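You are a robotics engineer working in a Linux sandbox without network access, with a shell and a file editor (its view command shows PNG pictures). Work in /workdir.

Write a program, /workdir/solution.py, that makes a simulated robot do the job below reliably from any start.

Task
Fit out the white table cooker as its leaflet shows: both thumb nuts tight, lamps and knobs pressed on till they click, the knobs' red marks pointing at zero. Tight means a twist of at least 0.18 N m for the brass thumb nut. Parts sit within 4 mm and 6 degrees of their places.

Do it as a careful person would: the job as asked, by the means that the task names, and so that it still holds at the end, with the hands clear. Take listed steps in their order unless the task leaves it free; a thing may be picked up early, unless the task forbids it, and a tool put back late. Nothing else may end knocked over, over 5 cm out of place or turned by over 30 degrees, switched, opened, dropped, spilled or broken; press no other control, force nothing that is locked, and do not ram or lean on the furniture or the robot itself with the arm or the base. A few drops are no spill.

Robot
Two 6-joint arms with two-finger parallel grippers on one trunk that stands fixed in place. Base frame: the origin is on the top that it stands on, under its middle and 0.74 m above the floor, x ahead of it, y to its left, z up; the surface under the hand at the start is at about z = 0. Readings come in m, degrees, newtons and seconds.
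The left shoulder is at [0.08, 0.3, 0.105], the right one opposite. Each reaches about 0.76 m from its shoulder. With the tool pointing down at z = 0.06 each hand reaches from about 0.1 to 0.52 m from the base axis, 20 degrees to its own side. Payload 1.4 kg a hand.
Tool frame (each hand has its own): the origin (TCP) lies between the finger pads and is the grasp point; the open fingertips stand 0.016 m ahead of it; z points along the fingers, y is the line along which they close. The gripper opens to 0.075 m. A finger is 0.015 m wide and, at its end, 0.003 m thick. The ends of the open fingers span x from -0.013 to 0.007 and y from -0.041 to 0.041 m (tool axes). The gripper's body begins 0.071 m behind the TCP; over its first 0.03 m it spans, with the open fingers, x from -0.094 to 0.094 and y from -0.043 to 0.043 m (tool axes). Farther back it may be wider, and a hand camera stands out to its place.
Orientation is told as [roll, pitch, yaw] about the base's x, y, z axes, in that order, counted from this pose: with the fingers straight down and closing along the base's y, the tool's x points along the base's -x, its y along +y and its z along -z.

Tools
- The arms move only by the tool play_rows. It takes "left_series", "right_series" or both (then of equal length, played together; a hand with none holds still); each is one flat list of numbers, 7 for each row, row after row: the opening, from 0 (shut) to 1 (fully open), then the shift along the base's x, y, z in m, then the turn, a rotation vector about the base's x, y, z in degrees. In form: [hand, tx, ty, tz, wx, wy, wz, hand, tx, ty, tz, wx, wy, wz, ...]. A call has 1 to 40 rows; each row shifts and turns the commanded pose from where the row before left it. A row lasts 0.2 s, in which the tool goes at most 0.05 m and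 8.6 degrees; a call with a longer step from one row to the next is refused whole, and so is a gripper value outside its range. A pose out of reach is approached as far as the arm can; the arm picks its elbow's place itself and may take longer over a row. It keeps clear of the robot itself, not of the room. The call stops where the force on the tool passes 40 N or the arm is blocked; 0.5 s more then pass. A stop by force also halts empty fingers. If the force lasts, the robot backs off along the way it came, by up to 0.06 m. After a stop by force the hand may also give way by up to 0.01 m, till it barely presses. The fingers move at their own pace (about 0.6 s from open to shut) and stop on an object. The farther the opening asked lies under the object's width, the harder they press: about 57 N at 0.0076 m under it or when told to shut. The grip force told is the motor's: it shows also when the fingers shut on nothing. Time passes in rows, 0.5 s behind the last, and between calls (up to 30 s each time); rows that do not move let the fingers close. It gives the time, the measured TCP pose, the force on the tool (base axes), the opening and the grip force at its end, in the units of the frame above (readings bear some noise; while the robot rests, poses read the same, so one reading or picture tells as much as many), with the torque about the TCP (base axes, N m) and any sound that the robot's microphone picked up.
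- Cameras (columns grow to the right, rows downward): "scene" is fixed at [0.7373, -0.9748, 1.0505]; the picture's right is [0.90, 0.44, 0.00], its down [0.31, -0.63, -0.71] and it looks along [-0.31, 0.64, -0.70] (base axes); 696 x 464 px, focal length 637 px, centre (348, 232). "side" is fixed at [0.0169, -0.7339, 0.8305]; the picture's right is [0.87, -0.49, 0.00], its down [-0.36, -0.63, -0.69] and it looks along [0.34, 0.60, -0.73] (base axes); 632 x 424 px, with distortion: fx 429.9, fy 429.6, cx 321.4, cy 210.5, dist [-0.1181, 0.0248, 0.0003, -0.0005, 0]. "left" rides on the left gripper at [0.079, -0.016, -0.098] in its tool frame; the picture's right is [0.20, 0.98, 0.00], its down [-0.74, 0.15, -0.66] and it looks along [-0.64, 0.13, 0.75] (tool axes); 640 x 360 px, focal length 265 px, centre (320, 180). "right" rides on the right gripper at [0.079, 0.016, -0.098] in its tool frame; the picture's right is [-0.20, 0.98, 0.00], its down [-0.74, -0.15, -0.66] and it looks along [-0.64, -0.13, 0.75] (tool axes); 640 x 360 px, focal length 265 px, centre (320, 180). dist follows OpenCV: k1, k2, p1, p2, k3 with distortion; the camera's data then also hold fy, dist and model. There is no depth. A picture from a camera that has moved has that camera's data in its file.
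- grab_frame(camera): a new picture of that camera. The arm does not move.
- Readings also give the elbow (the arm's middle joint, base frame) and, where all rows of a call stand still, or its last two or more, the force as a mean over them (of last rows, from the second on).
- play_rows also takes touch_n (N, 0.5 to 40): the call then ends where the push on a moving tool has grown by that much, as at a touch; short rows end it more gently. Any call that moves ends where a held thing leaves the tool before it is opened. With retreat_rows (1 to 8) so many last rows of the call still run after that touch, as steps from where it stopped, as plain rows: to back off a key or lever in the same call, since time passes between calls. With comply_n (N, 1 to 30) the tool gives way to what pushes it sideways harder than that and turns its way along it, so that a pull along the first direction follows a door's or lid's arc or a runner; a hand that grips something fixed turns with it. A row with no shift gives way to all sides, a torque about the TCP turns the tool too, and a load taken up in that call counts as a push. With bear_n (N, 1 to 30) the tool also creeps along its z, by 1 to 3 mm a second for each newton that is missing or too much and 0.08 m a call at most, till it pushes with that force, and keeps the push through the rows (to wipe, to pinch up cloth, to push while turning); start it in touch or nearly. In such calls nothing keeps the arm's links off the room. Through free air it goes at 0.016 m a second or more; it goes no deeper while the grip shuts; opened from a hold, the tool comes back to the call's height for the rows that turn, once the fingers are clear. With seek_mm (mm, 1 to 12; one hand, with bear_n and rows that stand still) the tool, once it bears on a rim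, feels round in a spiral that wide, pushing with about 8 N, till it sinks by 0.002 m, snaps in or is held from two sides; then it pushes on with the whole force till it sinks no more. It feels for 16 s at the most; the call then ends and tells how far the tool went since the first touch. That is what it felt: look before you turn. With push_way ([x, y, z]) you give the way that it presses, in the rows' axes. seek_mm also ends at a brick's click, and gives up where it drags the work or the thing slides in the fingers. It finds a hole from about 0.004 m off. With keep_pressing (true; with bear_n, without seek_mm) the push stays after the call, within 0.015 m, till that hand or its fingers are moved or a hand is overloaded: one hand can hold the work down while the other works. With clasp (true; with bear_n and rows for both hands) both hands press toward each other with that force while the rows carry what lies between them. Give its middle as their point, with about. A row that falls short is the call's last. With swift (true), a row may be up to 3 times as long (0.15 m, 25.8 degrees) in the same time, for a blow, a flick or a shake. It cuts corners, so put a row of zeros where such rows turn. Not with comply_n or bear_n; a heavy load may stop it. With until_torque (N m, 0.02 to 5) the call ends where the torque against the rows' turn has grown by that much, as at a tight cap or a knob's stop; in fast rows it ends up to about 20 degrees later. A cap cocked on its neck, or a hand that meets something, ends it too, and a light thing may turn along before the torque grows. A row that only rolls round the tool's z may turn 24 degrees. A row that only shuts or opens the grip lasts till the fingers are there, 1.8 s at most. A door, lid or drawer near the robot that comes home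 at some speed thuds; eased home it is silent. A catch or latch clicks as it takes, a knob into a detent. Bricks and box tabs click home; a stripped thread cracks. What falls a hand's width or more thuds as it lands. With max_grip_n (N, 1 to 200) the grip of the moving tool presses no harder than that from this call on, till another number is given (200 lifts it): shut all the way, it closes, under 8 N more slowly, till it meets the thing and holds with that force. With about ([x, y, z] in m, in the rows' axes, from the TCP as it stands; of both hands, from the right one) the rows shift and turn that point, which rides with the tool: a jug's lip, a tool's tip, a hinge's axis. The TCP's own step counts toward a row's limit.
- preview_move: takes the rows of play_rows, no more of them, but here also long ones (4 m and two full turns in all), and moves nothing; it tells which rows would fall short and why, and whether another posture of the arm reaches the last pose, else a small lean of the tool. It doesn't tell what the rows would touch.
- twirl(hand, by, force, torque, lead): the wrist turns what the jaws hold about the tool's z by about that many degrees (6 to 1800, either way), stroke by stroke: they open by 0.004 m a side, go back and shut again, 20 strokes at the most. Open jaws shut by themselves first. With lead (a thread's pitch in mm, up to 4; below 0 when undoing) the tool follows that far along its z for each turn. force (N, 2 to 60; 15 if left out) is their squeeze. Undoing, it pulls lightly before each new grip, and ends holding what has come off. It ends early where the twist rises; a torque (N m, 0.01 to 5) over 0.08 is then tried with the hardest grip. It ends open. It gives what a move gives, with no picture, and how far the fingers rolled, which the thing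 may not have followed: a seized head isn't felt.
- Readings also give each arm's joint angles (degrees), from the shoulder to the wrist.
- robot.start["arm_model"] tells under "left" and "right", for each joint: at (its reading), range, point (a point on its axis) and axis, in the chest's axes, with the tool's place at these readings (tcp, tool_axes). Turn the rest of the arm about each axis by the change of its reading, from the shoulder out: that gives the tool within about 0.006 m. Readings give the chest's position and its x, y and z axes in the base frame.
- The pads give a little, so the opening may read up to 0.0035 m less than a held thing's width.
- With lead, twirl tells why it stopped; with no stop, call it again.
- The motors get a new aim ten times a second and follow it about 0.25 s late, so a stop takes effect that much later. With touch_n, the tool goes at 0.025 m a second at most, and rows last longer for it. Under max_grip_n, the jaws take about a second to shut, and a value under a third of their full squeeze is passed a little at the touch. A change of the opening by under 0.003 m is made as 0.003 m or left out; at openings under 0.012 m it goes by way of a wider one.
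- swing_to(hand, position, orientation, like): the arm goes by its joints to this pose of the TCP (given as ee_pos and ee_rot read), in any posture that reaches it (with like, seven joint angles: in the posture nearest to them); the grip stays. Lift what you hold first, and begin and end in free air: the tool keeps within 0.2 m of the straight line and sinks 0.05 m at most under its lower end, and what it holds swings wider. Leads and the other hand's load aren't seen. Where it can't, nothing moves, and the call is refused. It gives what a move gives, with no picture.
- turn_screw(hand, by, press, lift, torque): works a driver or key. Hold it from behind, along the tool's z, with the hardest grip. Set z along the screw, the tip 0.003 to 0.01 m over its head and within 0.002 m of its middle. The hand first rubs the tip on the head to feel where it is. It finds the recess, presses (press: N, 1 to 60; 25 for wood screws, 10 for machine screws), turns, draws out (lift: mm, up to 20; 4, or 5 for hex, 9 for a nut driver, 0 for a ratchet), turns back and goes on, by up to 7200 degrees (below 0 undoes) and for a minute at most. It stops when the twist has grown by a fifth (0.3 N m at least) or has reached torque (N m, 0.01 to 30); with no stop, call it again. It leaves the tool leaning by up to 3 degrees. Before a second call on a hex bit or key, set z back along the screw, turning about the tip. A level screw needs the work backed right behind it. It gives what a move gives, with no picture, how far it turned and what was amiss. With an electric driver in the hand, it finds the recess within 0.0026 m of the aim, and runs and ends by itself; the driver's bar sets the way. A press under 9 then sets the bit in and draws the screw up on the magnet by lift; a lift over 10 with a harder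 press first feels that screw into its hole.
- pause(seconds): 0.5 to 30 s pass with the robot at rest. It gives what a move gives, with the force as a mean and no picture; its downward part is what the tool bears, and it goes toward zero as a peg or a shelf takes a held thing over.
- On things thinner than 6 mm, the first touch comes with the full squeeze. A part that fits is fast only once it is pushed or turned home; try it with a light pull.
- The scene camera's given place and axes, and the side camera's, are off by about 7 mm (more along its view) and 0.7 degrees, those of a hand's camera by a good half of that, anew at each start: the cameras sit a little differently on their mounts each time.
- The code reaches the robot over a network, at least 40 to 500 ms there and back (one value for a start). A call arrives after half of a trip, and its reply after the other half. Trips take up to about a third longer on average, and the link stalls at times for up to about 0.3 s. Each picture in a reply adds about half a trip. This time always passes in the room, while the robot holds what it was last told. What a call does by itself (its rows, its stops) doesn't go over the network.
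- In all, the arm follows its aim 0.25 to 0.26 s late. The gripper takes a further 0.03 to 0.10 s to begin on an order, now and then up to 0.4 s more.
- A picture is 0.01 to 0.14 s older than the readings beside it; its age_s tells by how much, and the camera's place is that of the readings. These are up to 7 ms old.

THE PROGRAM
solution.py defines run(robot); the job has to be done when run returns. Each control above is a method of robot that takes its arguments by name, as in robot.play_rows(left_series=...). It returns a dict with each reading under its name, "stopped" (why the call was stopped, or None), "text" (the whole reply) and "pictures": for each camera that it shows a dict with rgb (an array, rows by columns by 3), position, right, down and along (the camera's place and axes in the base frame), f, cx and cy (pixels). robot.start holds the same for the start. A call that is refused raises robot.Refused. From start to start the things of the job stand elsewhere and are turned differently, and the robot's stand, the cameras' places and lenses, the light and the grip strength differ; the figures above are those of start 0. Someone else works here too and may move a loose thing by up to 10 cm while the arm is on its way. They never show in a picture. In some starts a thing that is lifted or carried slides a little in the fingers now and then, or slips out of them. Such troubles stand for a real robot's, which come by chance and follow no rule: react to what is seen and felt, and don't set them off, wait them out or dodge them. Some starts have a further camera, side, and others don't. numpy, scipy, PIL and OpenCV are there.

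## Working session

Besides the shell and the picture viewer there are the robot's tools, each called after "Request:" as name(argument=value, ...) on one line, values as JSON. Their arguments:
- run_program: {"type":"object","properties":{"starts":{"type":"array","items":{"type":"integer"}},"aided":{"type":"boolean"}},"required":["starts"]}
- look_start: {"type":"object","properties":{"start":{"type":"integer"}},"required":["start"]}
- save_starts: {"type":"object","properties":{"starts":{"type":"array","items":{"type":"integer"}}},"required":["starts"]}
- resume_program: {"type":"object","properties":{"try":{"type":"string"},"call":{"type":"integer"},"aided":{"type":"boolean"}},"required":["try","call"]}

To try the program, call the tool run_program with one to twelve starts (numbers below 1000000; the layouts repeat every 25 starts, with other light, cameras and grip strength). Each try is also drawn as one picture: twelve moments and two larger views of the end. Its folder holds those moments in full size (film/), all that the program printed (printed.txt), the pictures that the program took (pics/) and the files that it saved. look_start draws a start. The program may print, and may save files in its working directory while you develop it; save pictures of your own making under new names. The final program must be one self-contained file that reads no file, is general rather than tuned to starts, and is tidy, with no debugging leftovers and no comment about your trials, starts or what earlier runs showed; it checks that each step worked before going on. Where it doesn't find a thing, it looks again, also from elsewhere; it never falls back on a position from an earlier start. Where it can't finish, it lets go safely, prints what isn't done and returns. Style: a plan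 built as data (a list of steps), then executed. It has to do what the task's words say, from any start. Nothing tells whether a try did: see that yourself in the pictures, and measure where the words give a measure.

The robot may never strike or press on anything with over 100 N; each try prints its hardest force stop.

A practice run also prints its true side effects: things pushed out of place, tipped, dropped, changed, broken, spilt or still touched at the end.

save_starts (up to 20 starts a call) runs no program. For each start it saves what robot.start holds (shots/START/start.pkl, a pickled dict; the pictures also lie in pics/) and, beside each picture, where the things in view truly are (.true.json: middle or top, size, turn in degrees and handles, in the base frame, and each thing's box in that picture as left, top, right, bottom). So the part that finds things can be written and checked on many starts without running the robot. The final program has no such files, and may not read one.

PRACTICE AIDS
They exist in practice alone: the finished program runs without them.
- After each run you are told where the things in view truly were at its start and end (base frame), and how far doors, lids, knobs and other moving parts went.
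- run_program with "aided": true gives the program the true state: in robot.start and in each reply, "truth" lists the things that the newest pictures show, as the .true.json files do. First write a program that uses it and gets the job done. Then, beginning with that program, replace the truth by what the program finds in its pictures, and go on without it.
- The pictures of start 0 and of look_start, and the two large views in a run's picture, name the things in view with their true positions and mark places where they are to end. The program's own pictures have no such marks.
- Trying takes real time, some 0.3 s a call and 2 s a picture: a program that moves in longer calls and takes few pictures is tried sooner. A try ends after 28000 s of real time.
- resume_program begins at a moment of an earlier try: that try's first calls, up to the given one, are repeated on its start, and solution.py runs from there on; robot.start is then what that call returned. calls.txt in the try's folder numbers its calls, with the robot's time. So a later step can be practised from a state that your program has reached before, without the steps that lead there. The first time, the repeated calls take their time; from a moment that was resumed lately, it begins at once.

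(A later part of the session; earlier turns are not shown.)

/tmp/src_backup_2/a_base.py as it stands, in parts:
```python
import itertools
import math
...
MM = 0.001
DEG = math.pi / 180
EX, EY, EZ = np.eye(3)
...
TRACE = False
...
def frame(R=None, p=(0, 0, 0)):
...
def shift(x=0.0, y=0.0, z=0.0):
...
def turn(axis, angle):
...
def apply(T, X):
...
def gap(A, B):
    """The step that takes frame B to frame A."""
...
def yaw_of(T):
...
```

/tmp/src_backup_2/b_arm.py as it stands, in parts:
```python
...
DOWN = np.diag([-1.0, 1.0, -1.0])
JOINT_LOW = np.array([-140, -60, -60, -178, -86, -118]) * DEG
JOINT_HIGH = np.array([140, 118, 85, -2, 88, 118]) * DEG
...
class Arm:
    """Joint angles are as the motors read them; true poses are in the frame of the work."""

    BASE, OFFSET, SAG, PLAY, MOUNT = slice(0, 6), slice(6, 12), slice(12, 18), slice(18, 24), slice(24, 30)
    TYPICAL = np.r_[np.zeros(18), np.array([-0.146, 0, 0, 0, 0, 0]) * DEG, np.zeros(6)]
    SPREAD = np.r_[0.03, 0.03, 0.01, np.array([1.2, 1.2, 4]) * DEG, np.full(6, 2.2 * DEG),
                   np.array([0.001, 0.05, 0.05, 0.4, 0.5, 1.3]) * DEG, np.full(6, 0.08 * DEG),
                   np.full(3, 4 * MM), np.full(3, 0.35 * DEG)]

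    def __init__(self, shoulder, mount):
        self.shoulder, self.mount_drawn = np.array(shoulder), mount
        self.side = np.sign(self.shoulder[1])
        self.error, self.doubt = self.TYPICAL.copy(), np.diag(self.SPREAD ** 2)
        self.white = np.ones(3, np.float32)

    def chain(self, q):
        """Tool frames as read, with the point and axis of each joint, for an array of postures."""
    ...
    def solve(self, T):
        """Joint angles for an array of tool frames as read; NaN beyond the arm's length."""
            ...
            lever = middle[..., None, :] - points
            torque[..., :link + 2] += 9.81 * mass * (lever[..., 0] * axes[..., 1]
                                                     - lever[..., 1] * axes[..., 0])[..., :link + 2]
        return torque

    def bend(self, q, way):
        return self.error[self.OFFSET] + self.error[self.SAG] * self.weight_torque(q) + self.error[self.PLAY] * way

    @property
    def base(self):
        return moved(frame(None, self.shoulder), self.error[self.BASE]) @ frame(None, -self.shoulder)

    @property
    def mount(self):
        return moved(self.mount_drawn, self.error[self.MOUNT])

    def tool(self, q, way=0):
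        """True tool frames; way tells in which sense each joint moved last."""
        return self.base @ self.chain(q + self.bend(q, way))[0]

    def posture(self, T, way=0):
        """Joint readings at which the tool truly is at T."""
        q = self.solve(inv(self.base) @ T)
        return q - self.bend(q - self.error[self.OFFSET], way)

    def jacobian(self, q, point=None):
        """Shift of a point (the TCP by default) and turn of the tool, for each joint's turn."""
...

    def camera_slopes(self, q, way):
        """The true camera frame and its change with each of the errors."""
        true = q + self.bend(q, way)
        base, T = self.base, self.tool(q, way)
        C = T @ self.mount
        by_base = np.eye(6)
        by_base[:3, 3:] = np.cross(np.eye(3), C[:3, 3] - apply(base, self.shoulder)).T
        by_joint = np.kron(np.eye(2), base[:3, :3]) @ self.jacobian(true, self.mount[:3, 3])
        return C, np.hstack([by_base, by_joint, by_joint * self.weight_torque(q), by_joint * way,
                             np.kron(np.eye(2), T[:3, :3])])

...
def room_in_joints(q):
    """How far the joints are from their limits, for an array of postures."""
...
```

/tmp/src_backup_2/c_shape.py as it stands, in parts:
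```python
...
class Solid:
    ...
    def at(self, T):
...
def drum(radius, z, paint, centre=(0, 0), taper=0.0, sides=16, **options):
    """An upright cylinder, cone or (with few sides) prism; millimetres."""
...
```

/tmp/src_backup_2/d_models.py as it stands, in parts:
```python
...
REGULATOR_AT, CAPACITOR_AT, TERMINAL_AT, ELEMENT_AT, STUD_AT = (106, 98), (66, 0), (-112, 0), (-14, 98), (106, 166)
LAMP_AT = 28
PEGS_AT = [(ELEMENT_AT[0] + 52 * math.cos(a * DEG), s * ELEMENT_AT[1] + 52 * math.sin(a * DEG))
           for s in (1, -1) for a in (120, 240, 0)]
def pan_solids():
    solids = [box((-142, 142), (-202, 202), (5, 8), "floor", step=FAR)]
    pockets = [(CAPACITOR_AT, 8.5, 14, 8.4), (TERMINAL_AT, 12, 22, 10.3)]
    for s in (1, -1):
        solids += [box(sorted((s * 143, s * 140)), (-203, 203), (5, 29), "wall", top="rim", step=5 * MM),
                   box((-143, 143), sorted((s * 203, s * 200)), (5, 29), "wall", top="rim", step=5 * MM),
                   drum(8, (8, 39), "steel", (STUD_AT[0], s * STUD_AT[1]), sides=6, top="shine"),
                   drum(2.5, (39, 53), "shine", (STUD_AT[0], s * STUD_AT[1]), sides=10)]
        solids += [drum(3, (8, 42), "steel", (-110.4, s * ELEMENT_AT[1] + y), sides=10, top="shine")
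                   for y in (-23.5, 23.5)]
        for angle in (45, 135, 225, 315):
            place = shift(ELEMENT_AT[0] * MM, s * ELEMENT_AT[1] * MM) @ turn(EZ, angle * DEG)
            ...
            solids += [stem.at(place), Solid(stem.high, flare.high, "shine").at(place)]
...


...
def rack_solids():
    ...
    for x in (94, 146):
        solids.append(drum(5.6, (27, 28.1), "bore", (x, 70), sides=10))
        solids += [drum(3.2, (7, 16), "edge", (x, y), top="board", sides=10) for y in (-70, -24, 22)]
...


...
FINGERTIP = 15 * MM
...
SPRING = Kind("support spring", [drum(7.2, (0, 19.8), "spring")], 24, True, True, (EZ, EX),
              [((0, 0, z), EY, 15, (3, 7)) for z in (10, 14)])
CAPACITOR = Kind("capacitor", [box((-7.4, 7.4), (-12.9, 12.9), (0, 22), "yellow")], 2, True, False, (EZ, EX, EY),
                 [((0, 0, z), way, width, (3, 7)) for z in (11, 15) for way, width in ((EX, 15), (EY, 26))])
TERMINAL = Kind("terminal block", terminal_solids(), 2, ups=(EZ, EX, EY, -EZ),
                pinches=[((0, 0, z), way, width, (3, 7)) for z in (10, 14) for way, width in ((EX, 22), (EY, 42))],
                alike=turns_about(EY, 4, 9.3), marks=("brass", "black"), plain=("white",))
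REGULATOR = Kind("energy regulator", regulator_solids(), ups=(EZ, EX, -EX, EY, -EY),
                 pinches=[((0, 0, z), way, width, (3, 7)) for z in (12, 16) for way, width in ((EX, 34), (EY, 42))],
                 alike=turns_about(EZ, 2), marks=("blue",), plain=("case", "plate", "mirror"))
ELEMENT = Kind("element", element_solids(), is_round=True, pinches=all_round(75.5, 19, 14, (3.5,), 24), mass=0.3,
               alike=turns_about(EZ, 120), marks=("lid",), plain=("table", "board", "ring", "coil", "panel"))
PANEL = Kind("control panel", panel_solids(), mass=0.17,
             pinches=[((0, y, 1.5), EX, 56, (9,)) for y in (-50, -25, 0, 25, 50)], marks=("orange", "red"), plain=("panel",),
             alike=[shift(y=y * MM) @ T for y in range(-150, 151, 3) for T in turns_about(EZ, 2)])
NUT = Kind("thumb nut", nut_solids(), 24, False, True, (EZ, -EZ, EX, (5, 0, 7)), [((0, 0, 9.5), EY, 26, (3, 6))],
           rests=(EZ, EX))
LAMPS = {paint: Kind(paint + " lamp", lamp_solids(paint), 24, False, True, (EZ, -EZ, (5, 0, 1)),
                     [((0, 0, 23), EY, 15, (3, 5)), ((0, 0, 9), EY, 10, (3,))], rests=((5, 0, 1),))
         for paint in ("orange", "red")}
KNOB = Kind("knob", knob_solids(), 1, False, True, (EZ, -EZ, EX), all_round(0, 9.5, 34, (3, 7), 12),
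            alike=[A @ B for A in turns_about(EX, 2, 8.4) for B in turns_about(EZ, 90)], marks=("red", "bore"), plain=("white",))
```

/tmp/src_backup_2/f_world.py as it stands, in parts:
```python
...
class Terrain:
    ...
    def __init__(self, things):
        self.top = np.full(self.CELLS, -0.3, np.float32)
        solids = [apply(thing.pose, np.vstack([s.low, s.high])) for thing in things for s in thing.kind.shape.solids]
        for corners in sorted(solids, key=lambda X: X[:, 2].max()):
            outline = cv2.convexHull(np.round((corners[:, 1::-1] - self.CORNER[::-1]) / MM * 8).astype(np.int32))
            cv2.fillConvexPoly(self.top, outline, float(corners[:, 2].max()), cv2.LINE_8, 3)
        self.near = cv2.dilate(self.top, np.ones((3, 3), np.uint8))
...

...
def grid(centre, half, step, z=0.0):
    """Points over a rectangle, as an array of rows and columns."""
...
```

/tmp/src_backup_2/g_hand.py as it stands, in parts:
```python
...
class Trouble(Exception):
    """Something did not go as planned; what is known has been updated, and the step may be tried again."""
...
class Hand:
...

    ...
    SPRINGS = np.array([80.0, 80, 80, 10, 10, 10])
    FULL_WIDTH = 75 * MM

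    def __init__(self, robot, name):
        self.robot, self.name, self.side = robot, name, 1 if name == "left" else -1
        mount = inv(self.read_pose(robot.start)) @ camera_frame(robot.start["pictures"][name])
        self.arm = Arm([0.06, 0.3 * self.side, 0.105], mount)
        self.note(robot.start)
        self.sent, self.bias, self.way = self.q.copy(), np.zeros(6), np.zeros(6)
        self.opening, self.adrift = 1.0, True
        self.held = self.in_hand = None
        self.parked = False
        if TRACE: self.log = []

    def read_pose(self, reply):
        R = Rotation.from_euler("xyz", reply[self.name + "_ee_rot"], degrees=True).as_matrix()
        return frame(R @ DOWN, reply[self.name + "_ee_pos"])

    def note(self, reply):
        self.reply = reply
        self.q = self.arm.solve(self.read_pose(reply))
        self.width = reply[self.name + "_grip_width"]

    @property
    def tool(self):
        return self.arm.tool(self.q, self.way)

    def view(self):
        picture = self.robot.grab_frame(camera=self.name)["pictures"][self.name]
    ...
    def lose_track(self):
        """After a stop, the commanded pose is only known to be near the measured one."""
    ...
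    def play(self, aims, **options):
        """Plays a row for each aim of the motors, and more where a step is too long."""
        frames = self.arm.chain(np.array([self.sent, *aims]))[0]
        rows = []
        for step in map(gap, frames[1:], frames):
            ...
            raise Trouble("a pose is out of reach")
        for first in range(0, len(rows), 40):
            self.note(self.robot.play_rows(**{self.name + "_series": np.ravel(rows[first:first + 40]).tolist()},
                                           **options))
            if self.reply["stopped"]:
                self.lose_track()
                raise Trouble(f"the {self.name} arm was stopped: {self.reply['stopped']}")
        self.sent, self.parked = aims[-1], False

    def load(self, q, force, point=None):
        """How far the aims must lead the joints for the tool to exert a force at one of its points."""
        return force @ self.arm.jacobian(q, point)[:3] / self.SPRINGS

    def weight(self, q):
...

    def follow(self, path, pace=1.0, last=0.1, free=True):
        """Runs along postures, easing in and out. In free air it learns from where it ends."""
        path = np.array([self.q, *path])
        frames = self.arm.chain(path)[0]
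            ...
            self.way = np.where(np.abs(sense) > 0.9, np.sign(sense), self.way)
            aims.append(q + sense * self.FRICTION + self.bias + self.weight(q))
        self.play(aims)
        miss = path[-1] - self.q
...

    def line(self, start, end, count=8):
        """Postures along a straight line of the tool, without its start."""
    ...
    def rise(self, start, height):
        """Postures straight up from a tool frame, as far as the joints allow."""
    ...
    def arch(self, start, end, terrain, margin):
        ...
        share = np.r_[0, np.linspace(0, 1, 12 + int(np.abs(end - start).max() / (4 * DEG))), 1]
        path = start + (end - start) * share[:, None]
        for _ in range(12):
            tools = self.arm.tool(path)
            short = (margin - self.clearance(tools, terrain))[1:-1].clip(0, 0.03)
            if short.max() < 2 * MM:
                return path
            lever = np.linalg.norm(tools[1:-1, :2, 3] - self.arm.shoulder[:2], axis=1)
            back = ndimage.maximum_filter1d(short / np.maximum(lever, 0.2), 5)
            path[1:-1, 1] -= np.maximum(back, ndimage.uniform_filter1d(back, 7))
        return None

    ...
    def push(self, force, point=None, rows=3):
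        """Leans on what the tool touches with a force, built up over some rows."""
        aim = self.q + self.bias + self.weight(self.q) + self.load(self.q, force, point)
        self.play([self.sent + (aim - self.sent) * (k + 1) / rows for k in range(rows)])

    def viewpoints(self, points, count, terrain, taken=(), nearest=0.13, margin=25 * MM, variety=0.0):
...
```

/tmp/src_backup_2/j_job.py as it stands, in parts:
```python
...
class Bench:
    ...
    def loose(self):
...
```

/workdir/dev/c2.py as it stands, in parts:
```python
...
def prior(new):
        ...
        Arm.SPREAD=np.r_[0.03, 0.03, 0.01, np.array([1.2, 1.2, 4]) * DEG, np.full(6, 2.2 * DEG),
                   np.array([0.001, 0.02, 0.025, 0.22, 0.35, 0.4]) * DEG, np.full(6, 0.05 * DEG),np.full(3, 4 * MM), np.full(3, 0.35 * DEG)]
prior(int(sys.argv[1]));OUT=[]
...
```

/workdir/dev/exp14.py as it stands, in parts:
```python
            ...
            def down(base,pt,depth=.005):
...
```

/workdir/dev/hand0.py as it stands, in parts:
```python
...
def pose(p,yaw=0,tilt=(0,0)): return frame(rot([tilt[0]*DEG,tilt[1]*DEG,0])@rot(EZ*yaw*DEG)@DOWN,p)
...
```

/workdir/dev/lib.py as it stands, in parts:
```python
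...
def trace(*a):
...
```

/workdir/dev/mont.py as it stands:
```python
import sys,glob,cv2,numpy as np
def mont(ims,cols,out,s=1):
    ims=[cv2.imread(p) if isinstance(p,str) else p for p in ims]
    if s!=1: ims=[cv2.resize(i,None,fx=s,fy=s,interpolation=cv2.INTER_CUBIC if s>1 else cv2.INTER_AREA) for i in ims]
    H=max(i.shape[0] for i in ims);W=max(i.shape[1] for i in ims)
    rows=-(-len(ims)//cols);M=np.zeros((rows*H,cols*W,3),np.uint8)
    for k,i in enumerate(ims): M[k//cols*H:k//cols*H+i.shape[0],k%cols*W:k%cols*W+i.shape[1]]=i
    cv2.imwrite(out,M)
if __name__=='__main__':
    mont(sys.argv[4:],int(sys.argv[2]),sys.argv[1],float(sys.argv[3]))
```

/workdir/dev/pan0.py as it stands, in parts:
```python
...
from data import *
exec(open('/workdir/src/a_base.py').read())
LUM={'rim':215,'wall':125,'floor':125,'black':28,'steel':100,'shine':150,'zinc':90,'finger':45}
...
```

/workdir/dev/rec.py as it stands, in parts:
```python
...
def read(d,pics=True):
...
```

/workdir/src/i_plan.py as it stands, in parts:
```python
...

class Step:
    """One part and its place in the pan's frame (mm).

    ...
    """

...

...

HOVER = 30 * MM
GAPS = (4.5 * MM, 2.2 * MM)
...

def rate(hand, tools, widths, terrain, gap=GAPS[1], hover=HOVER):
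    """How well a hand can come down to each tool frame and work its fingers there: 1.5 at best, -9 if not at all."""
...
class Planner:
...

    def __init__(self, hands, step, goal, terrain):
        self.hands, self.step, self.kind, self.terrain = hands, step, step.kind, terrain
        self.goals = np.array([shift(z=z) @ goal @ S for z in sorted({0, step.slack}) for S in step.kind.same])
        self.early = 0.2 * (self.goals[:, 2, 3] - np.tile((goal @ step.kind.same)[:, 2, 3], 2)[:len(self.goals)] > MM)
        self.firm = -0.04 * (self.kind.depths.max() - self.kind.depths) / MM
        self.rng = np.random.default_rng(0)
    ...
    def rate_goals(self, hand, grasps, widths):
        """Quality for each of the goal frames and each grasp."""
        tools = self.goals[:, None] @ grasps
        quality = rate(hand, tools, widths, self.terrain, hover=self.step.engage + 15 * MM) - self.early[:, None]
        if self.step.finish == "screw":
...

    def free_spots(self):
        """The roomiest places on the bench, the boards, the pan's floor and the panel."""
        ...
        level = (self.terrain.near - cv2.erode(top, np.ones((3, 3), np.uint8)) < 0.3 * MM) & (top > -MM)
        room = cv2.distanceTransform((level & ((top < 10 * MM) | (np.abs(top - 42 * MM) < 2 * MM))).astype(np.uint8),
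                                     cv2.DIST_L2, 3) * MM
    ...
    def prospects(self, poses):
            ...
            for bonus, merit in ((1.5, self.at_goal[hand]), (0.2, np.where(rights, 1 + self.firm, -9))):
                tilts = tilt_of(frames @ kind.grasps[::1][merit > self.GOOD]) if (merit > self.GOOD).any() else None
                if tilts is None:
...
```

```bash
cd /workdir; cat src/c_shape.py | sed -n 1,110p; cat dev/rec.py; ls shots | tr '\n' ' '
```

```text
# ------------------------------------------------------------------------------------------------
# Paints, and shapes made of painted convex solids
# ------------------------------------------------------------------------------------------------

# Usual colour; spread of log brightness, of warmth (red to blue) and of greenness; warmth gained with brightness.
PAINTS = {
    "table": ((105, 88, 70), 0.34, 0.06, 0.020, -0.02),
    "board": ((133, 108, 80), 0.36, 0.07, 0.020, -0.05),
    "edge": ((80, 60, 40), 0.35, 0.10, 0.022, 0.0),
    "bore": ((33, 24, 17), 0.45, 0.30, 0.080, 0.2),
    "room": ((135, 135, 133), 0.35, 0.09, 0.025, 0.0),
    "finger": ((52, 52, 51), 0.35, 0.05, 0.018, 0.0),
    "rim": ((190, 190, 185), 0.22, 0.04, 0.015, -0.06),
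    "wall": ((104, 102, 96), 0.28, 0.08, 0.015, -0.1),
    "floor": ((110, 118, 124), 0.20, 0.025, 0.013, -0.03),
    "black": ((29, 28, 27), 0.38, 0.12, 0.025, 0.05),
    "steel": ((77, 84, 88), 0.25, 0.07, 0.015, 0.1),
    "shine": ((135, 137, 137), 0.33, 0.07, 0.015, 0.0),
    "mirror": ((102, 87, 68), 0.36, 0.20, 0.025, -0.1),
    "plate": ((125, 130, 133), 0.33, 0.07, 0.018, 0.0),
    "spring": ((70, 68, 68), 0.42, 0.12, 0.020, -0.1),
    "yellow": ((160, 134, 40), 0.36, 0.20, 0.045, -0.25),
    "brass": ((132, 103, 35), 0.40, 0.20, 0.04, -0.4),
    "white": ((160, 158, 152), 0.33, 0.06, 0.015, -0.15),
    "ceramic": ((122, 117, 107), 0.36, 0.06, 0.015, -0.12),
    "lid": ((114, 108, 101), 0.28, 0.04, 0.015, -0.12),
    "case": ((34, 29, 24), 0.28, 0.13, 0.025, 0.0),
    "blue": ((74, 96, 142), 0.34, 0.18, 0.028, 0.5),
    "red": ((180, 59, 51), 0.28, 0.16, 0.06, -0.55),
    "orange": ((203, 141, 46), 0.24, 0.20, 0.035, -0.7),
    "ring": ((168, 169, 174), 0.20, 0.03, 0.013, -0.05),
    "coil": ((105, 106, 110), 0.33, 0.03, 0.015, 0.0),
    "liner": ((75, 74, 75), 0.33, 0.08, 0.016, 0.0),
    "panel": ((68, 68, 71), 0.32, 0.04, 0.016, 0.0),
}
PAINT = {name: k for k, name in enumerate(PAINTS)}
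COLOUR, SHADE, WARMTH, GREENNESS, WARMING = (np.array(column, float) for column in zip(*PAINTS.values()))


class Solid:
    """A convex solid between two rings of corners, with a paint for its sides and one for its top."""

    def __init__(self, low, high, paint, top=None, smooth=False, step=1.5 * MM):
        self.low, self.high = np.array(low, float), np.array(high, float)
        self.paint, self.top, self.smooth, self.step = paint, top or paint, smooth, step

    def at(self, T):
        return Solid(apply(T, self.low), apply(T, self.high), self.paint, self.top, self.smooth, self.step)


def box(x, y, z, paint, **options):
    """A box from its ranges in millimetres."""
    ring = [(x[0], y[0]), (x[1], y[0]), (x[1], y[1]), (x[0], y[1])]
    low, high = (np.array([(a, b, c) for a, b in ring]) * MM for c in z)
    return Solid(low, high, paint, **options)


def drum(radius, z, paint, centre=(0, 0), taper=0.0, sides=16, **options):
    """An upright cylinder, cone or (with few sides) prism; millimetres."""
    a = np.arange(sides) * 2 * math.pi / sides
    smooth = sides > 8
    grow = 2 / (1 + math.cos(math.pi / sides)) if smooth else 1
    low, high = (np.c_[centre[0] + r * grow * np.cos(a), centre[1] + r * grow * np.sin(a), np.full(sides, c)] * MM
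                 for r, c in zip((radius, radius - taper), z))
    return Solid(low, high, paint, smooth=smooth, **options)


def hoop(inner, outer, z, paint, sides=32, **options):
    """A ring wall made of wedges; millimetres."""
    a = math.pi / sides
    grow = 2 / (1 + math.cos(a))
    ring = [(r * math.cos(a), r * math.sin(s * a)) for r, s in ((inner, -1), (outer, -1), (outer, 1), (inner, 1))]
    wedge = Solid(*(np.array([(x * grow, y * grow, c) for x, y in ring]) * MM for c in z), paint, **options)
    return [wedge.at(turn(EZ, 2 * a * k)) for k in range(sides)]


class Shape:
    """Solids with what is needed to cast rays at them and to draw their edges."""

    def __init__(self, solids):
        self.solids = list(solids)
        width = max(len(s.low) for s in self.solids) + 2
        count = len(self.solids)
        self.normal, self.offset = np.zeros((count, width, 3)), np.ones((count, width))
        self.paint = np.zeros((count, width), int)
        self.centre, self.radius = np.zeros((count, 3)), np.zeros(count)
        edges = []
        for i, s in enumerate(self.solids):
            n = len(s.low)
            corners = np.vstack([s.low, s.high])
            centre = self.centre[i] = corners.mean(0)
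            self.radius[i] = np.linalg.norm(corners - centre, axis=1).max()
            low2, high2 = np.roll(s.low, -1, 0), np.roll(s.high, -1, 0)
            normals = unit(np.vstack([np.cross(high2 - s.low, s.high - low2),
                                      np.cross(s.low, low2).sum(0), np.cross(s.high, high2).sum(0)]))
            spots = np.vstack([(s.low + low2 + s.high + high2) / 4, s.low.mean(0), s.high.mean(0)])
            normals *= np.sign(np.sum(normals * (spots - centre), 1))[:, None]
            self.normal[i, :n + 2], self.offset[i, :n + 2] = normals, np.sum(normals * spots, 1)
            self.paint[i, :n + 1], self.paint[i, n + 1] = PAINT[s.paint], PAINT[s.top]
            side = np.arange(n)
            begin, end = np.vstack([s.low, s.high, s.low]), np.vstack([low2, high2, s.high])
            one, two = np.r_[side, side, side], np.r_[side * 0 + n, side * 0 + n + 1, np.roll(side, 1)]
            length = np.linalg.norm(end - begin, axis=1)
            pieces = np.maximum(np.round(length / s.step), length > 0.6 * MM).astype(int)
            pieces[:n] *= length[-1] > 0.3 * MM
            k = np.repeat(np.arange(3 * n), pieces)
            along = (np.arange(len(k)) - np.repeat(np.cumsum(pieces) - pieces, pieces) + 0.5) / pieces[k]
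            edges.append(np.c_[begin[k] + along[:, None] * (end - begin)[k], unit(end - begin)[k],
# logging wrapper round the robot (development only)
import pickle,cv2,numpy as np,time
class Log:
    def __init__(s,robot,path='log.pkl'):
        s._r=robot;s.start=robot.start;s.Refused=robot.Refused;s._f=open(path,'wb');s.n=0;s._put('start',{},robot.start)
    def _put(s,n,k,r):
        r=dict(r)
        if 'pictures' in r: r['pictures']={c:{**p,'rgb':cv2.imencode('.png',np.asarray(p['rgb']),[cv2.IMWRITE_PNG_COMPRESSION,1])[1]} for c,p in r['pictures'].items()}
        pickle.dump((n,k,r),s._f);s._f.flush()
    def note(s,**k): s._put('note',k,{})
    def __getattr__(s,n):
        def f(**k):
            try: r=getattr(s._r,n)(**k)
            except s.Refused as e: s._put(n,k,{'refused':str(e)});raise
            s.n+=1;s._put(n,k,r);return r
        return f
def read(d,pics=True):
    out=[]
    with open(d+'/log.pkl','rb') as f:
        while True:
            try: n,k,r=pickle.load(f)
            except Exception: break
            if pics:
                for p in r.get('pictures',{}).values(): p['rgb']=cv2.imdecode(p['rgb'],1)
            out.append((n,k,r))
    return out
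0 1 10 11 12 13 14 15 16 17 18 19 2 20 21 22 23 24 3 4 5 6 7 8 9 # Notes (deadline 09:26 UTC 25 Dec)
```

```bash
cd /workdir; python3 - <<'E'
import json,glob
for d in sorted(glob.glob('shots/*'),key=lambda s:int(s.split('/')[-1])):
    seen={}
    for f in glob.glob(d+'/pics/*.true.json'):
        j=json.load(open(f))
        L=j if isinstance(j,list) else j.get('things',j)
        for t in L:
            if 'lamp' in t['name'] or 'pan' in t['name'].split(): seen[t['name']]=t
    print(d.split('/')[-1],[(k[:10],[round(x*1000) for x in (v.get('middle') or v.get('top'))]) for k,v in sorted(seen.items())])
E
```

```text
Traceback (most recent call last):
  File "<stdin>", line 9, in <module>
TypeError: 'NoneType' object is not iterable
```

```bash
cd /workdir; export OMP_NUM_THREADS=1; cat > dev/q1.py <<'E'
from lib import *
for f in sorted(glob.glob('runs/013_*/ck_00.pkl')):
    job,_,_=pickle.load(open(f,'rb'))
    rack=[t for t in job.things if t.kind is RACK]
    print(f.split('/')[1],'pan',(job.pan.pose[:2,3]/MM).round(),round(yaw_of(job.pan.pose)/DEG),end=' | ')
    for t in job.things:
        if 'lamp' in t.kind.name: print(t.kind.name[:3],(apply(inv(rack[0].pose),t.middle)/MM).round(),t.pose[2,2].round(2),end=' ')
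    print('| ',' '.join('%s%+.0f'%(t.kind.name[:2],t.pose[2,2]) for t in job.loose() if t.kind not in (ELEMENT,PANEL) and 'lamp' not in t.kind.name))
E
python3 dev/q1.py
```

```text
013_start51 pan [344.  55.] -1 | red [47. 40. 21.] 1.0 ora [173.  83.  23.] 0.98 |  kn+1 kn+1 su+1 en+1 su+1 su+1 en+1 su-0 su+0 su+1 ca+0 th+1 th+1 te+1
013_start52 pan [332.   7.] -2 | ora [152.  76.  32.] 0.22 |  kn+1 en+1 kn+1 th+1 ca+1 en+1 th+1 su+1 su+1 su+1 te+1 su+1 su-1 su+1
013_start53 pan [330.  15.] 3 | red [129. 107.  14.] 1.0 ora [183.  49.  14.] 1.0 |  kn+1 kn+1 en+1 en+1 su+1 su+1 su+1 su+1 th+1 su+0 su+1 th+1 ca+1 te+1
013_start56 pan [322.  -3.] 0 | red [64. 54. 21.] 1.0 ora [101. 107.  13.] 1.0 |  kn+1 en+1 kn+1 su+1 su+1 en+1 su-0 th+1 su+0 su+0 su+0 te+1 ca+1 th+1
013_start57 pan [315.   3.] 1 | red [ 51. -31.  21.] 1.0 ora [109.  14.  21.] 1.0 |  kn+1 en+1 su+1 te+1 su+0 kn+1 ca+1 th+1 th+1 su+0 su-0 su+1 su-0 en+1
013_start58 pan [337.  -4.] 1 | red [67. 38. 21.] 1.0 ora [180.  28.  14.] 1.0 |  kn+1 kn+1 en+1 su-0 su+1 su+1 su+1 th+1 th+1 ca+1 su+0 en+1 te-0 su+1
013_start61 pan [352. -10.] -3 | red [64. 47. 21.] 1.0 ora [104. -24.  21.] 1.0 |  kn+1 en+1 th-0 ca+1 th+1 su+1 kn+1 en+1 su+1 su+1 su+1 su+1 su+0 te-1
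013_start62 pan [321.  -2.] 0 | red [ 58. -24.  21.] 1.0 ora [120. -18.  21.] 1.0 |  kn+1 kn+1 ca-0 su+1 en+1 te+1 th+1 su-0 th+1 su+1 su-0 en+1 su+1 su+1
013_start65 pan [350.  -9.] -1 | red [67. 30. 21.] 1.0 ora [182. 100.  14.] 1.0 |  su+1 th+1 su+1 su+1 th+1 kn+1 kn+1 te+1 su+0 su-0 en+1 en+1 ca+0 su+1
013_start67 pan [348.  24.] 1 | red [134.  16.  21.] 1.0 ora [169. 120.   7.] 0.2 |  kn+1 kn+1 en+1 ca+1 th+1 su+1 su+1 su+1 su-0 su+0 te+1 su+0 th+1 en+1
013_start69 pan [335.  11.] -4 | red [50. 19. 21.] 1.0 ora [124. -17.  21.] 1.0 |  su-0 te+1 kn+1 th+1 su+1 ca+1 su+1 en+1 en+1 kn+1 su+1 th+1 su+1 su+1
013_start73 pan [326.  -4.] 1 | red [43. 12. 21.] 1.0 ora [184.  83.  14.] 1.0 |  kn+1 en+1 kn+1 su+1 ca+0 su+1 su+1 su+1 su+1 su+1 th+1 te+1 th+1 en+1
```

View /workdir/start0/pics/000_scene.png

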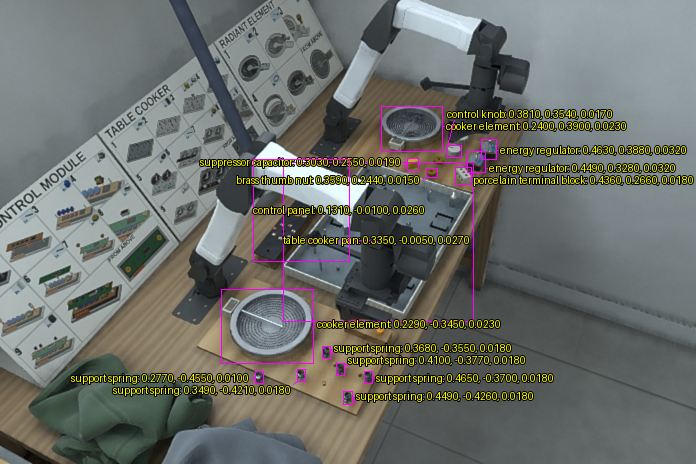

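```bash
cd /workdir; python3 - <<'E'
import re
def sub(path, old, new, count=1):
    s=open(path).read()
    assert s.count(old)>=1, (path, old)
    open(path,'w').write(s.replace(old,new,count))
sub('src/a_base.py','import itertools','import collections\nimport itertools')
# arm priors
sub('src/b_arm.py','''    TYPICAL = np.r_[np.zeros(18), np.array([-0.146, 0, 0, 0, 0, 0]) * DEG, np.zeros(6)]
''','''    TYPICAL = np.r_[np.zeros(12), np.array([0.04, 0.04, 0.045, 0.45, 0.7, 0.5]) * DEG,
                    np.array([-0.17, -0.05, -0.04, -0.03, -0.06, -0.04]) * DEG, np.zeros(6)]
''')
sub('src/b_arm.py','np.array([0.001, 0.05, 0.05, 0.4, 0.5, 1.3]) * DEG, np.full(6, 0.08 * DEG)','np.array([0.001, 0.02, 0.025, 0.22, 0.35, 0.4]) * DEG, np.full(6, 0.05 * DEG)')
sub('src/b_arm.py','''    def camera_slopes(self, q, way):
        """The true camera frame and its change with each of the errors."""
        true = q + self.bend(q, way)
        base, T = self.base, self.tool(q, way)
        C = T @ self.mount
        by_base = np.eye(6)
        by_base[:3, 3:] = np.cross(np.eye(3), C[:3, 3] - apply(base, self.shoulder)).T
        by_joint = np.kron(np.eye(2), base[:3, :3]) @ self.jacobian(true, self.mount[:3, 3])
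''','''    def slopes(self, q, way, point=None):
        """The jacobian of the true arm."""
        return np.kron(np.eye(2), self.base[:3, :3]) @ self.jacobian(q + self.bend(q, way), point)

    def camera_slopes(self, q, way):
        """The true camera frame and its change with each of the errors."""
        T = self.tool(q, way)
        C = T @ self.mount
        by_base = np.eye(6)
        by_base[:3, 3:] = np.cross(np.eye(3), C[:3, 3] - apply(self.base, self.shoulder)).T
        by_joint = self.slopes(q, way, self.mount[:3, 3])
''')
# shapes
sub('src/c_shape.py','''    def __init__(self, low, high, paint, top=None, smooth=False, step=1.5 * MM):''','''    def __init__(self, low, high, paint, top=None, smooth=False, step=1.5 * MM, hollow=False):''')
sub('src/c_shape.py','''self.paint, self.top, self.smooth, self.step = paint, top or paint, smooth, step''','''self.paint, self.top, self.smooth, self.step, self.hollow = paint, top or paint, smooth, step, hollow''')
sub('src/d_models.py','drum(5.6, (27, 28.1), "bore", (x, 70), sides=10)','drum(5.6, (11, 28.1), "bore", (x, 70), sides=10, hollow=True)')
sub('src/d_models.py','drum(8, (8, 39), "steel"','drum(8, (8, 36.2), "steel"')
sub('src/d_models.py','drum(2.5, (39, 53), "shine"','drum(2.5, (36.2, 53), "shine"')
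sub('src/d_models.py','EX, 56, (9,))','EX, 56, (6, 9))')
sub('src/f_world.py','''        solids = [apply(thing.pose, np.vstack([s.low, s.high])) for thing in things for s in thing.kind.shape.solids]
        for corners in sorted(solids, key=lambda X: X[:, 2].max()):
''','''        solids = [(apply(thing.pose, np.vstack([s.low, s.high])), min if s.hollow else max)
                  for thing in things for s in thing.kind.shape.solids]
        for corners, level in sorted(solids, key=lambda solid: solid[0][:, 2].max()):
''')
sub('src/f_world.py','float(corners[:, 2].max()), cv2.LINE_8','float(level(corners[:, 2])), cv2.LINE_8')
# hand
g='src/g_hand.py'
sub(g,'''        self.arm = Arm([0.06, 0.3 * self.side, 0.105], mount)
''','''        self.arm, self.snaps = Arm([0.06, 0.3 * self.side, 0.105], mount), 0
''')
sub(g,'''        self.held = self.in_hand = None
''','''        self.held = self.in_hand = self.as_gripped = self.held_width = None
''')
sub(g,'''        self.width = reply[self.name + "_grip_width"]
''','''        self.width = reply[self.name + "_grip_width"]
        self.snaps += "snap" in str(reply.get("heard"))
        if TRACE and reply.get("heard"): trace("HEARD", reply["heard"])
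''')
sub(g,'''        frames = self.arm.chain(np.array([self.sent, *aims]))[0]
''','''        aims = np.clip(aims, JOINT_LOW - 1.5 * DEG, JOINT_HIGH + 1.5 * DEG)
        frames = self.arm.chain(np.array([self.sent, *aims]))[0]
''')
sub(g,'''        for first in range(0, len(rows), 40):
            self.note(self.robot.play_rows(**{self.name + "_series": np.ravel(rows[first:first + 40]).tolist()},
                                           **options))
            if self.reply["stopped"]:
                self.lose_track()
                raise Trouble(f"the {self.name} arm was stopped: {self.reply['stopped']}")
        self.sent, self.parked = aims[-1], False

    def load(self, q, force, point=None):
        """How far the aims must lead the joints for the tool to exert a force at one of its points."""
        return force @ self.arm.jacobian(q, point)[:3] / self.SPRINGS
''','''        self.parked = False
        for first in range(0, len(rows), 40):
            try:
                self.note(self.robot.play_rows(**{self.name + "_series": np.ravel(rows[first:first + 40]).tolist()},
                                               **options))
                stopped = self.reply["stopped"]
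            except self.robot.Refused as refusal:
                stopped = str(refusal)
            if stopped:
                self.lose_track()
                raise Trouble(f"the {self.name} arm was stopped: {stopped}")
        self.sent = aims[-1]

    def load(self, q, force, point=None, torque=np.zeros(3)):
        """How far the aims must lead the joints for the tool to exert a force at one of its points, and a torque."""
        return np.r_[force, torque] @ self.arm.jacobian(q, point) / self.SPRINGS
''')
sub(g,'''    def follow(self, path, pace=1.0, last=0.1, free=True):
        """Runs along postures, easing in and out. In free air it learns from where it ends."""
''','''    @property
    def idle(self):
        """The aims under which the joints stay where they are and the tool presses on nothing."""
        return self.q + self.bias + self.weight(self.q)

    def follow(self, path, pace=1.0, last=0.1, free=True, bear=0.0):
        """Runs along postures, easing in and out and bearing down by some newtons.

        In free air it learns from where it ends.
        """
''')
sub(g,'''self.bias + self.weight(q))
        self.play(aims)''','''self.bias + self.weight(q) + self.load(q, -bear * EZ))
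        self.play(aims)''')
sub(g,'''        aim = self.q + self.bias + self.weight(self.q) + self.load(self.q, force, point)
        self.play([self.sent + (aim - self.sent) * (k + 1) / rows for k in range(rows)])
''','''        aim = self.idle + self.load(self.q, force, point)
        self.play([self.sent + (aim - self.sent) * (k + 1) / rows for k in range(rows)])

    def twist(self, torque):
        """Twists what the fingers hold clockwise with a torque, and tells by how much the wrist followed."""
        before = self.q[5]
        aim = self.idle + self.load(self.q, np.zeros(3), torque=-torque * EZ)
        aim[5] += self.FRICTION[5]
        self.play([aim, aim])
        return self.q[5] - before

    @property
    def torque(self):
        """The clockwise torque that the tool exerts about the vertical, told by how far the joints trail their aims."""
        lead = self.sent - self.idle - self.way * self.FRICTION
        return -np.linalg.solve(self.arm.jacobian(self.q).T, self.SPRINGS * lead)[5]

    def lean_for(self, drop, point):
        """The turn of the shoulder alone that lowers a point of the tool by so much."""
        return np.eye(6)[1] * drop / -self.arm.slopes(self.q, self.way, point)[2, 1]

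    def poise(self, tool, point, height):
        """Comes down from above to where the shoulder alone would lower the tool by height to a frame."""
        poised = self.arm.tool(self.arm.posture(tool, self.way) - self.lean_for(height, point), self.way)
        top = shift(z=15 * MM) @ poised
        up = self.rise(self.tool, top[2, 3] - self.tool[2, 3]) if top[2, 3] > self.tool[2, 3] + 8 * MM else []
        self.follow([*up, *self.line(top, poised)])

    def ease_off(self, point, height):
        """Raises a point of the tool by the shoulder alone, so that the other joints stay as they are."""
        aim = self.idle - self.lean_for(height, point)
        aim[1] -= self.FRICTION[1]
        self.play([aim, aim])
        self.way[1] = -1

    def dab(self, tool, point, past, yaw_matters):
        """From just above a tool frame: shakes the wrist into line, then lowers the tool past it by the shoulder.

        The dying shake leaves the wrist's joints at their aims, where friction would stop them short.
        """
        miss = np.r_[apply(tool, point) - apply(self.tool, point), gap(tool, self.tool)[3:]]
        weights = 1 / np.array([0.1 * MM, 0.1 * MM, 0.1 * MM, 2 * DEG, 2 * DEG, (0.2 if yaw_matters else 2) * DEG])
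        wrist, shoulder = np.array([0, 0, 0, 1, 1, 1]), np.eye(6)[1]
        slopes = self.arm.slopes(self.q, self.way, point) * (wrist + shoulder)
        turns = np.linalg.lstsq(slopes * weights[:, None], miss * weights, rcond=None)[0]
        lined_up, lean = self.idle + turns * wrist, turns * shoulder + self.lean_for(past, point)
        self.play([lined_up + wrist * angle * DEG for angle in (1.3, -1.0, 0.75, -0.55, 0.35, -0.15)]
                  + [lined_up + shoulder * self.FRICTION + lean * share for share in (0.45, 0.75, 1)])
        self.way = self.way * (1 - wrist - shoulder) + shoulder
''')
sub(g,'''        path = start + (end - start) * share[:, None]
        for _ in range(12):
''','''        path = start + (end - start) * share[:, None]
        if self.held:
            tools = self.arm.tool(path)
            chord = tools[0, 0, 3] + (tools[-1, 0, 3] - tools[0, 0, 3]) * share
            tools[:, 0, 3] = np.minimum(tools[:, 0, 3], np.maximum(chord, self.FARTHEST))
            drawn_in = self.arm.posture(tools)
            path = np.where((room_in_joints(drawn_in) > 0)[:, None], drawn_in, path)
        for _ in range(12):
''')
sub(g,'''    FULL_WIDTH = 75 * MM
''','''    FULL_WIDTH = 75 * MM
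    FARTHEST = 0.45
''')
# plan
p='src/i_plan.py'
s=open(p).read()
a=s.index('class Step:'); b=s.index('HOVER = 30')
s=s[:a]+'''class Slot:
    """A part's place in the pan's frame, in millimetres.

    engage is how far above that place the part meets what guides it, and play how far off it may be there.
    slack is how far above its place it may be let go; travel how much farther it is then screwed or pressed down.
    host is the slot whose part has the hole or the shaft that this one goes on.
    """

    def __init__(self, name, kind, at, engage, play, slack=0, travel=0, host=None):
        self.name, self.kind, self.host, self.place = name, kind, host, shift(*np.array(at) * MM)
        self.engage, self.play, self.slack, self.travel = engage * MM, play * MM, slack * MM, travel * MM


def both_sides(name, kind, at, z, hosts=(None, None), **numbers):
    return [Slot(f"{word} {name}", kind, (at[0], side * at[1], z), host=host, **numbers)
            for word, side, host in zip(("right", "left"), (-1, 1), hosts)]


SPRING_SLOTS = [Slot(f"spring {k + 1}", SPRING, (*at, 8), 10.5, 1.5, slack=4) for k, at in enumerate(PEGS_AT)]
BLOCK_SLOTS = [Slot("capacitor", CAPACITOR, (*CAPACITOR_AT, 8), 6, 1.1, slack=2),
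               Slot("terminal block", TERMINAL, (*TERMINAL_AT, 8), 6, 1.1, slack=2)]
REGULATOR_SLOTS = both_sides("regulator", REGULATOR, REGULATOR_AT, 8, engage=6, play=1.1, slack=2)
ELEMENT_SLOTS = both_sides("element", ELEMENT, ELEMENT_AT, 28, engage=11, play=2)
PANEL_SLOT = Slot("control panel", PANEL, (STUD_AT[0], 0, 36.2), 17, 1)
NUT_SLOTS = both_sides("thumb nut", NUT, STUD_AT, 44.5, engage=8.5, play=1, travel=5.3)
LAMP_SLOTS = [Slot(f"{paint} lamp", LAMPS[paint], (STUD_AT[0], y, 24), 15.2, 1.8, slack=6, travel=1.8, host=PANEL_SLOT)
              for paint, y in (("orange", -LAMP_AT), ("red", LAMP_AT))]
KNOB_SLOTS = both_sides("knob", KNOB, REGULATOR_AT, 44, REGULATOR_SLOTS, engage=10.5, play=1, travel=2)
INNER_SLOTS = SPRING_SLOTS + BLOCK_SLOTS + REGULATOR_SLOTS

# Each step names a method of Job and the slots that it works on, in the order of the leaflet.
PLAN = [
    *(("fit", slot) for slot in INNER_SLOTS),
    ("review", *INNER_SLOTS),
    *(("fit", slot) for slot in ELEMENT_SLOTS + [PANEL_SLOT]),
    *((action, slot) for slot in NUT_SLOTS for action in ("fit", "tighten")),
    *((action, slot) for slot in LAMP_SLOTS + KNOB_SLOTS for action in ("fit", "press")),
    ("review", *BLOCK_SLOTS, *ELEMENT_SLOTS, *LAMP_SLOTS, *KNOB_SLOTS),
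]

PARTS = [slot.kind for action, slot, *_ in PLAN if action == "fit"]

'''+s[b:]
s=s.replace('''    def __init__(self, hands, step, goal, terrain):
        self.hands, self.step, self.kind, self.terrain = hands, step, step.kind, terrain
        self.goals = np.array([shift(z=z) @ goal @ S for z in sorted({0, step.slack}) for S in step.kind.same])
        self.early = 0.2 * (self.goals[:, 2, 3] - np.tile((goal @ step.kind.same)[:, 2, 3], 2)[:len(self.goals)] > MM)
''','''    def __init__(self, hands, slot, goal, terrain):
        self.hands, self.slot, self.kind, self.terrain = hands, slot, slot.kind, terrain
        self.endings = list(itertools.product(sorted({0, slot.slack}), slot.kind.same))
        self.goals = np.array([shift(z=early) @ goal @ same for early, same in self.endings])
''')
a=s.index('        tools = self.goals[:, None] @ grasps\n'); b=s.index('    def free_spots')
s=s[:a]+'''        quality = rate(hand, self.goals[:, None] @ grasps, widths, self.terrain, hover=self.slot.engage + 20 * MM)
        return quality - np.array([[0.2 * (early > 0)] for early, _ in self.endings])

'''+s[b:]
s=s.replace('np.abs(top - 42 * MM) < 2 * MM','np.abs(top - 39.2 * MM) < MM').replace('kind.grasps[::1][merit','kind.grasps[merit')
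s=s.replace('''def rate(hand,''','''def fingers_down(tip, tilts=(0,)):
    """Tool frames with the fingertips at a point: for each tilt, two clockwise turns in small steps."""
    return np.array([shift(*tip) @ turn(EZ, -angle * DEG) @ turn(EY, tilt * DEG) @ frame(DOWN) @ shift(z=-FINGERTIP)
                     for tilt in tilts for angle in range(0, 720, 5)])


def next_offset(misses, play):
    """Where a part is likeliest to go in, counted from where its place is seen, given where it did not."""
    offsets = grid((0, 0), (6 * MM, 6 * MM), 0.25 * MM)
    belief = (1 + np.sum((offsets / max(MM, 0.7 * play)) ** 2, -1) / 3) ** -2.5
    for age, miss in enumerate(misses[::-1]):
        belief *= 1 - 0.8 * 0.98 ** age * np.exp(-np.sum(((offsets - miss)[..., :2] / play) ** 2, -1) ** 2)
    return offsets.reshape(-1, 3)[ndimage.gaussian_filter(belief, 3 * play / MM, mode="constant").argmax()]


def rate(hand,''')
open(p,'w').write(s)
E
```

```text
(no output)
```

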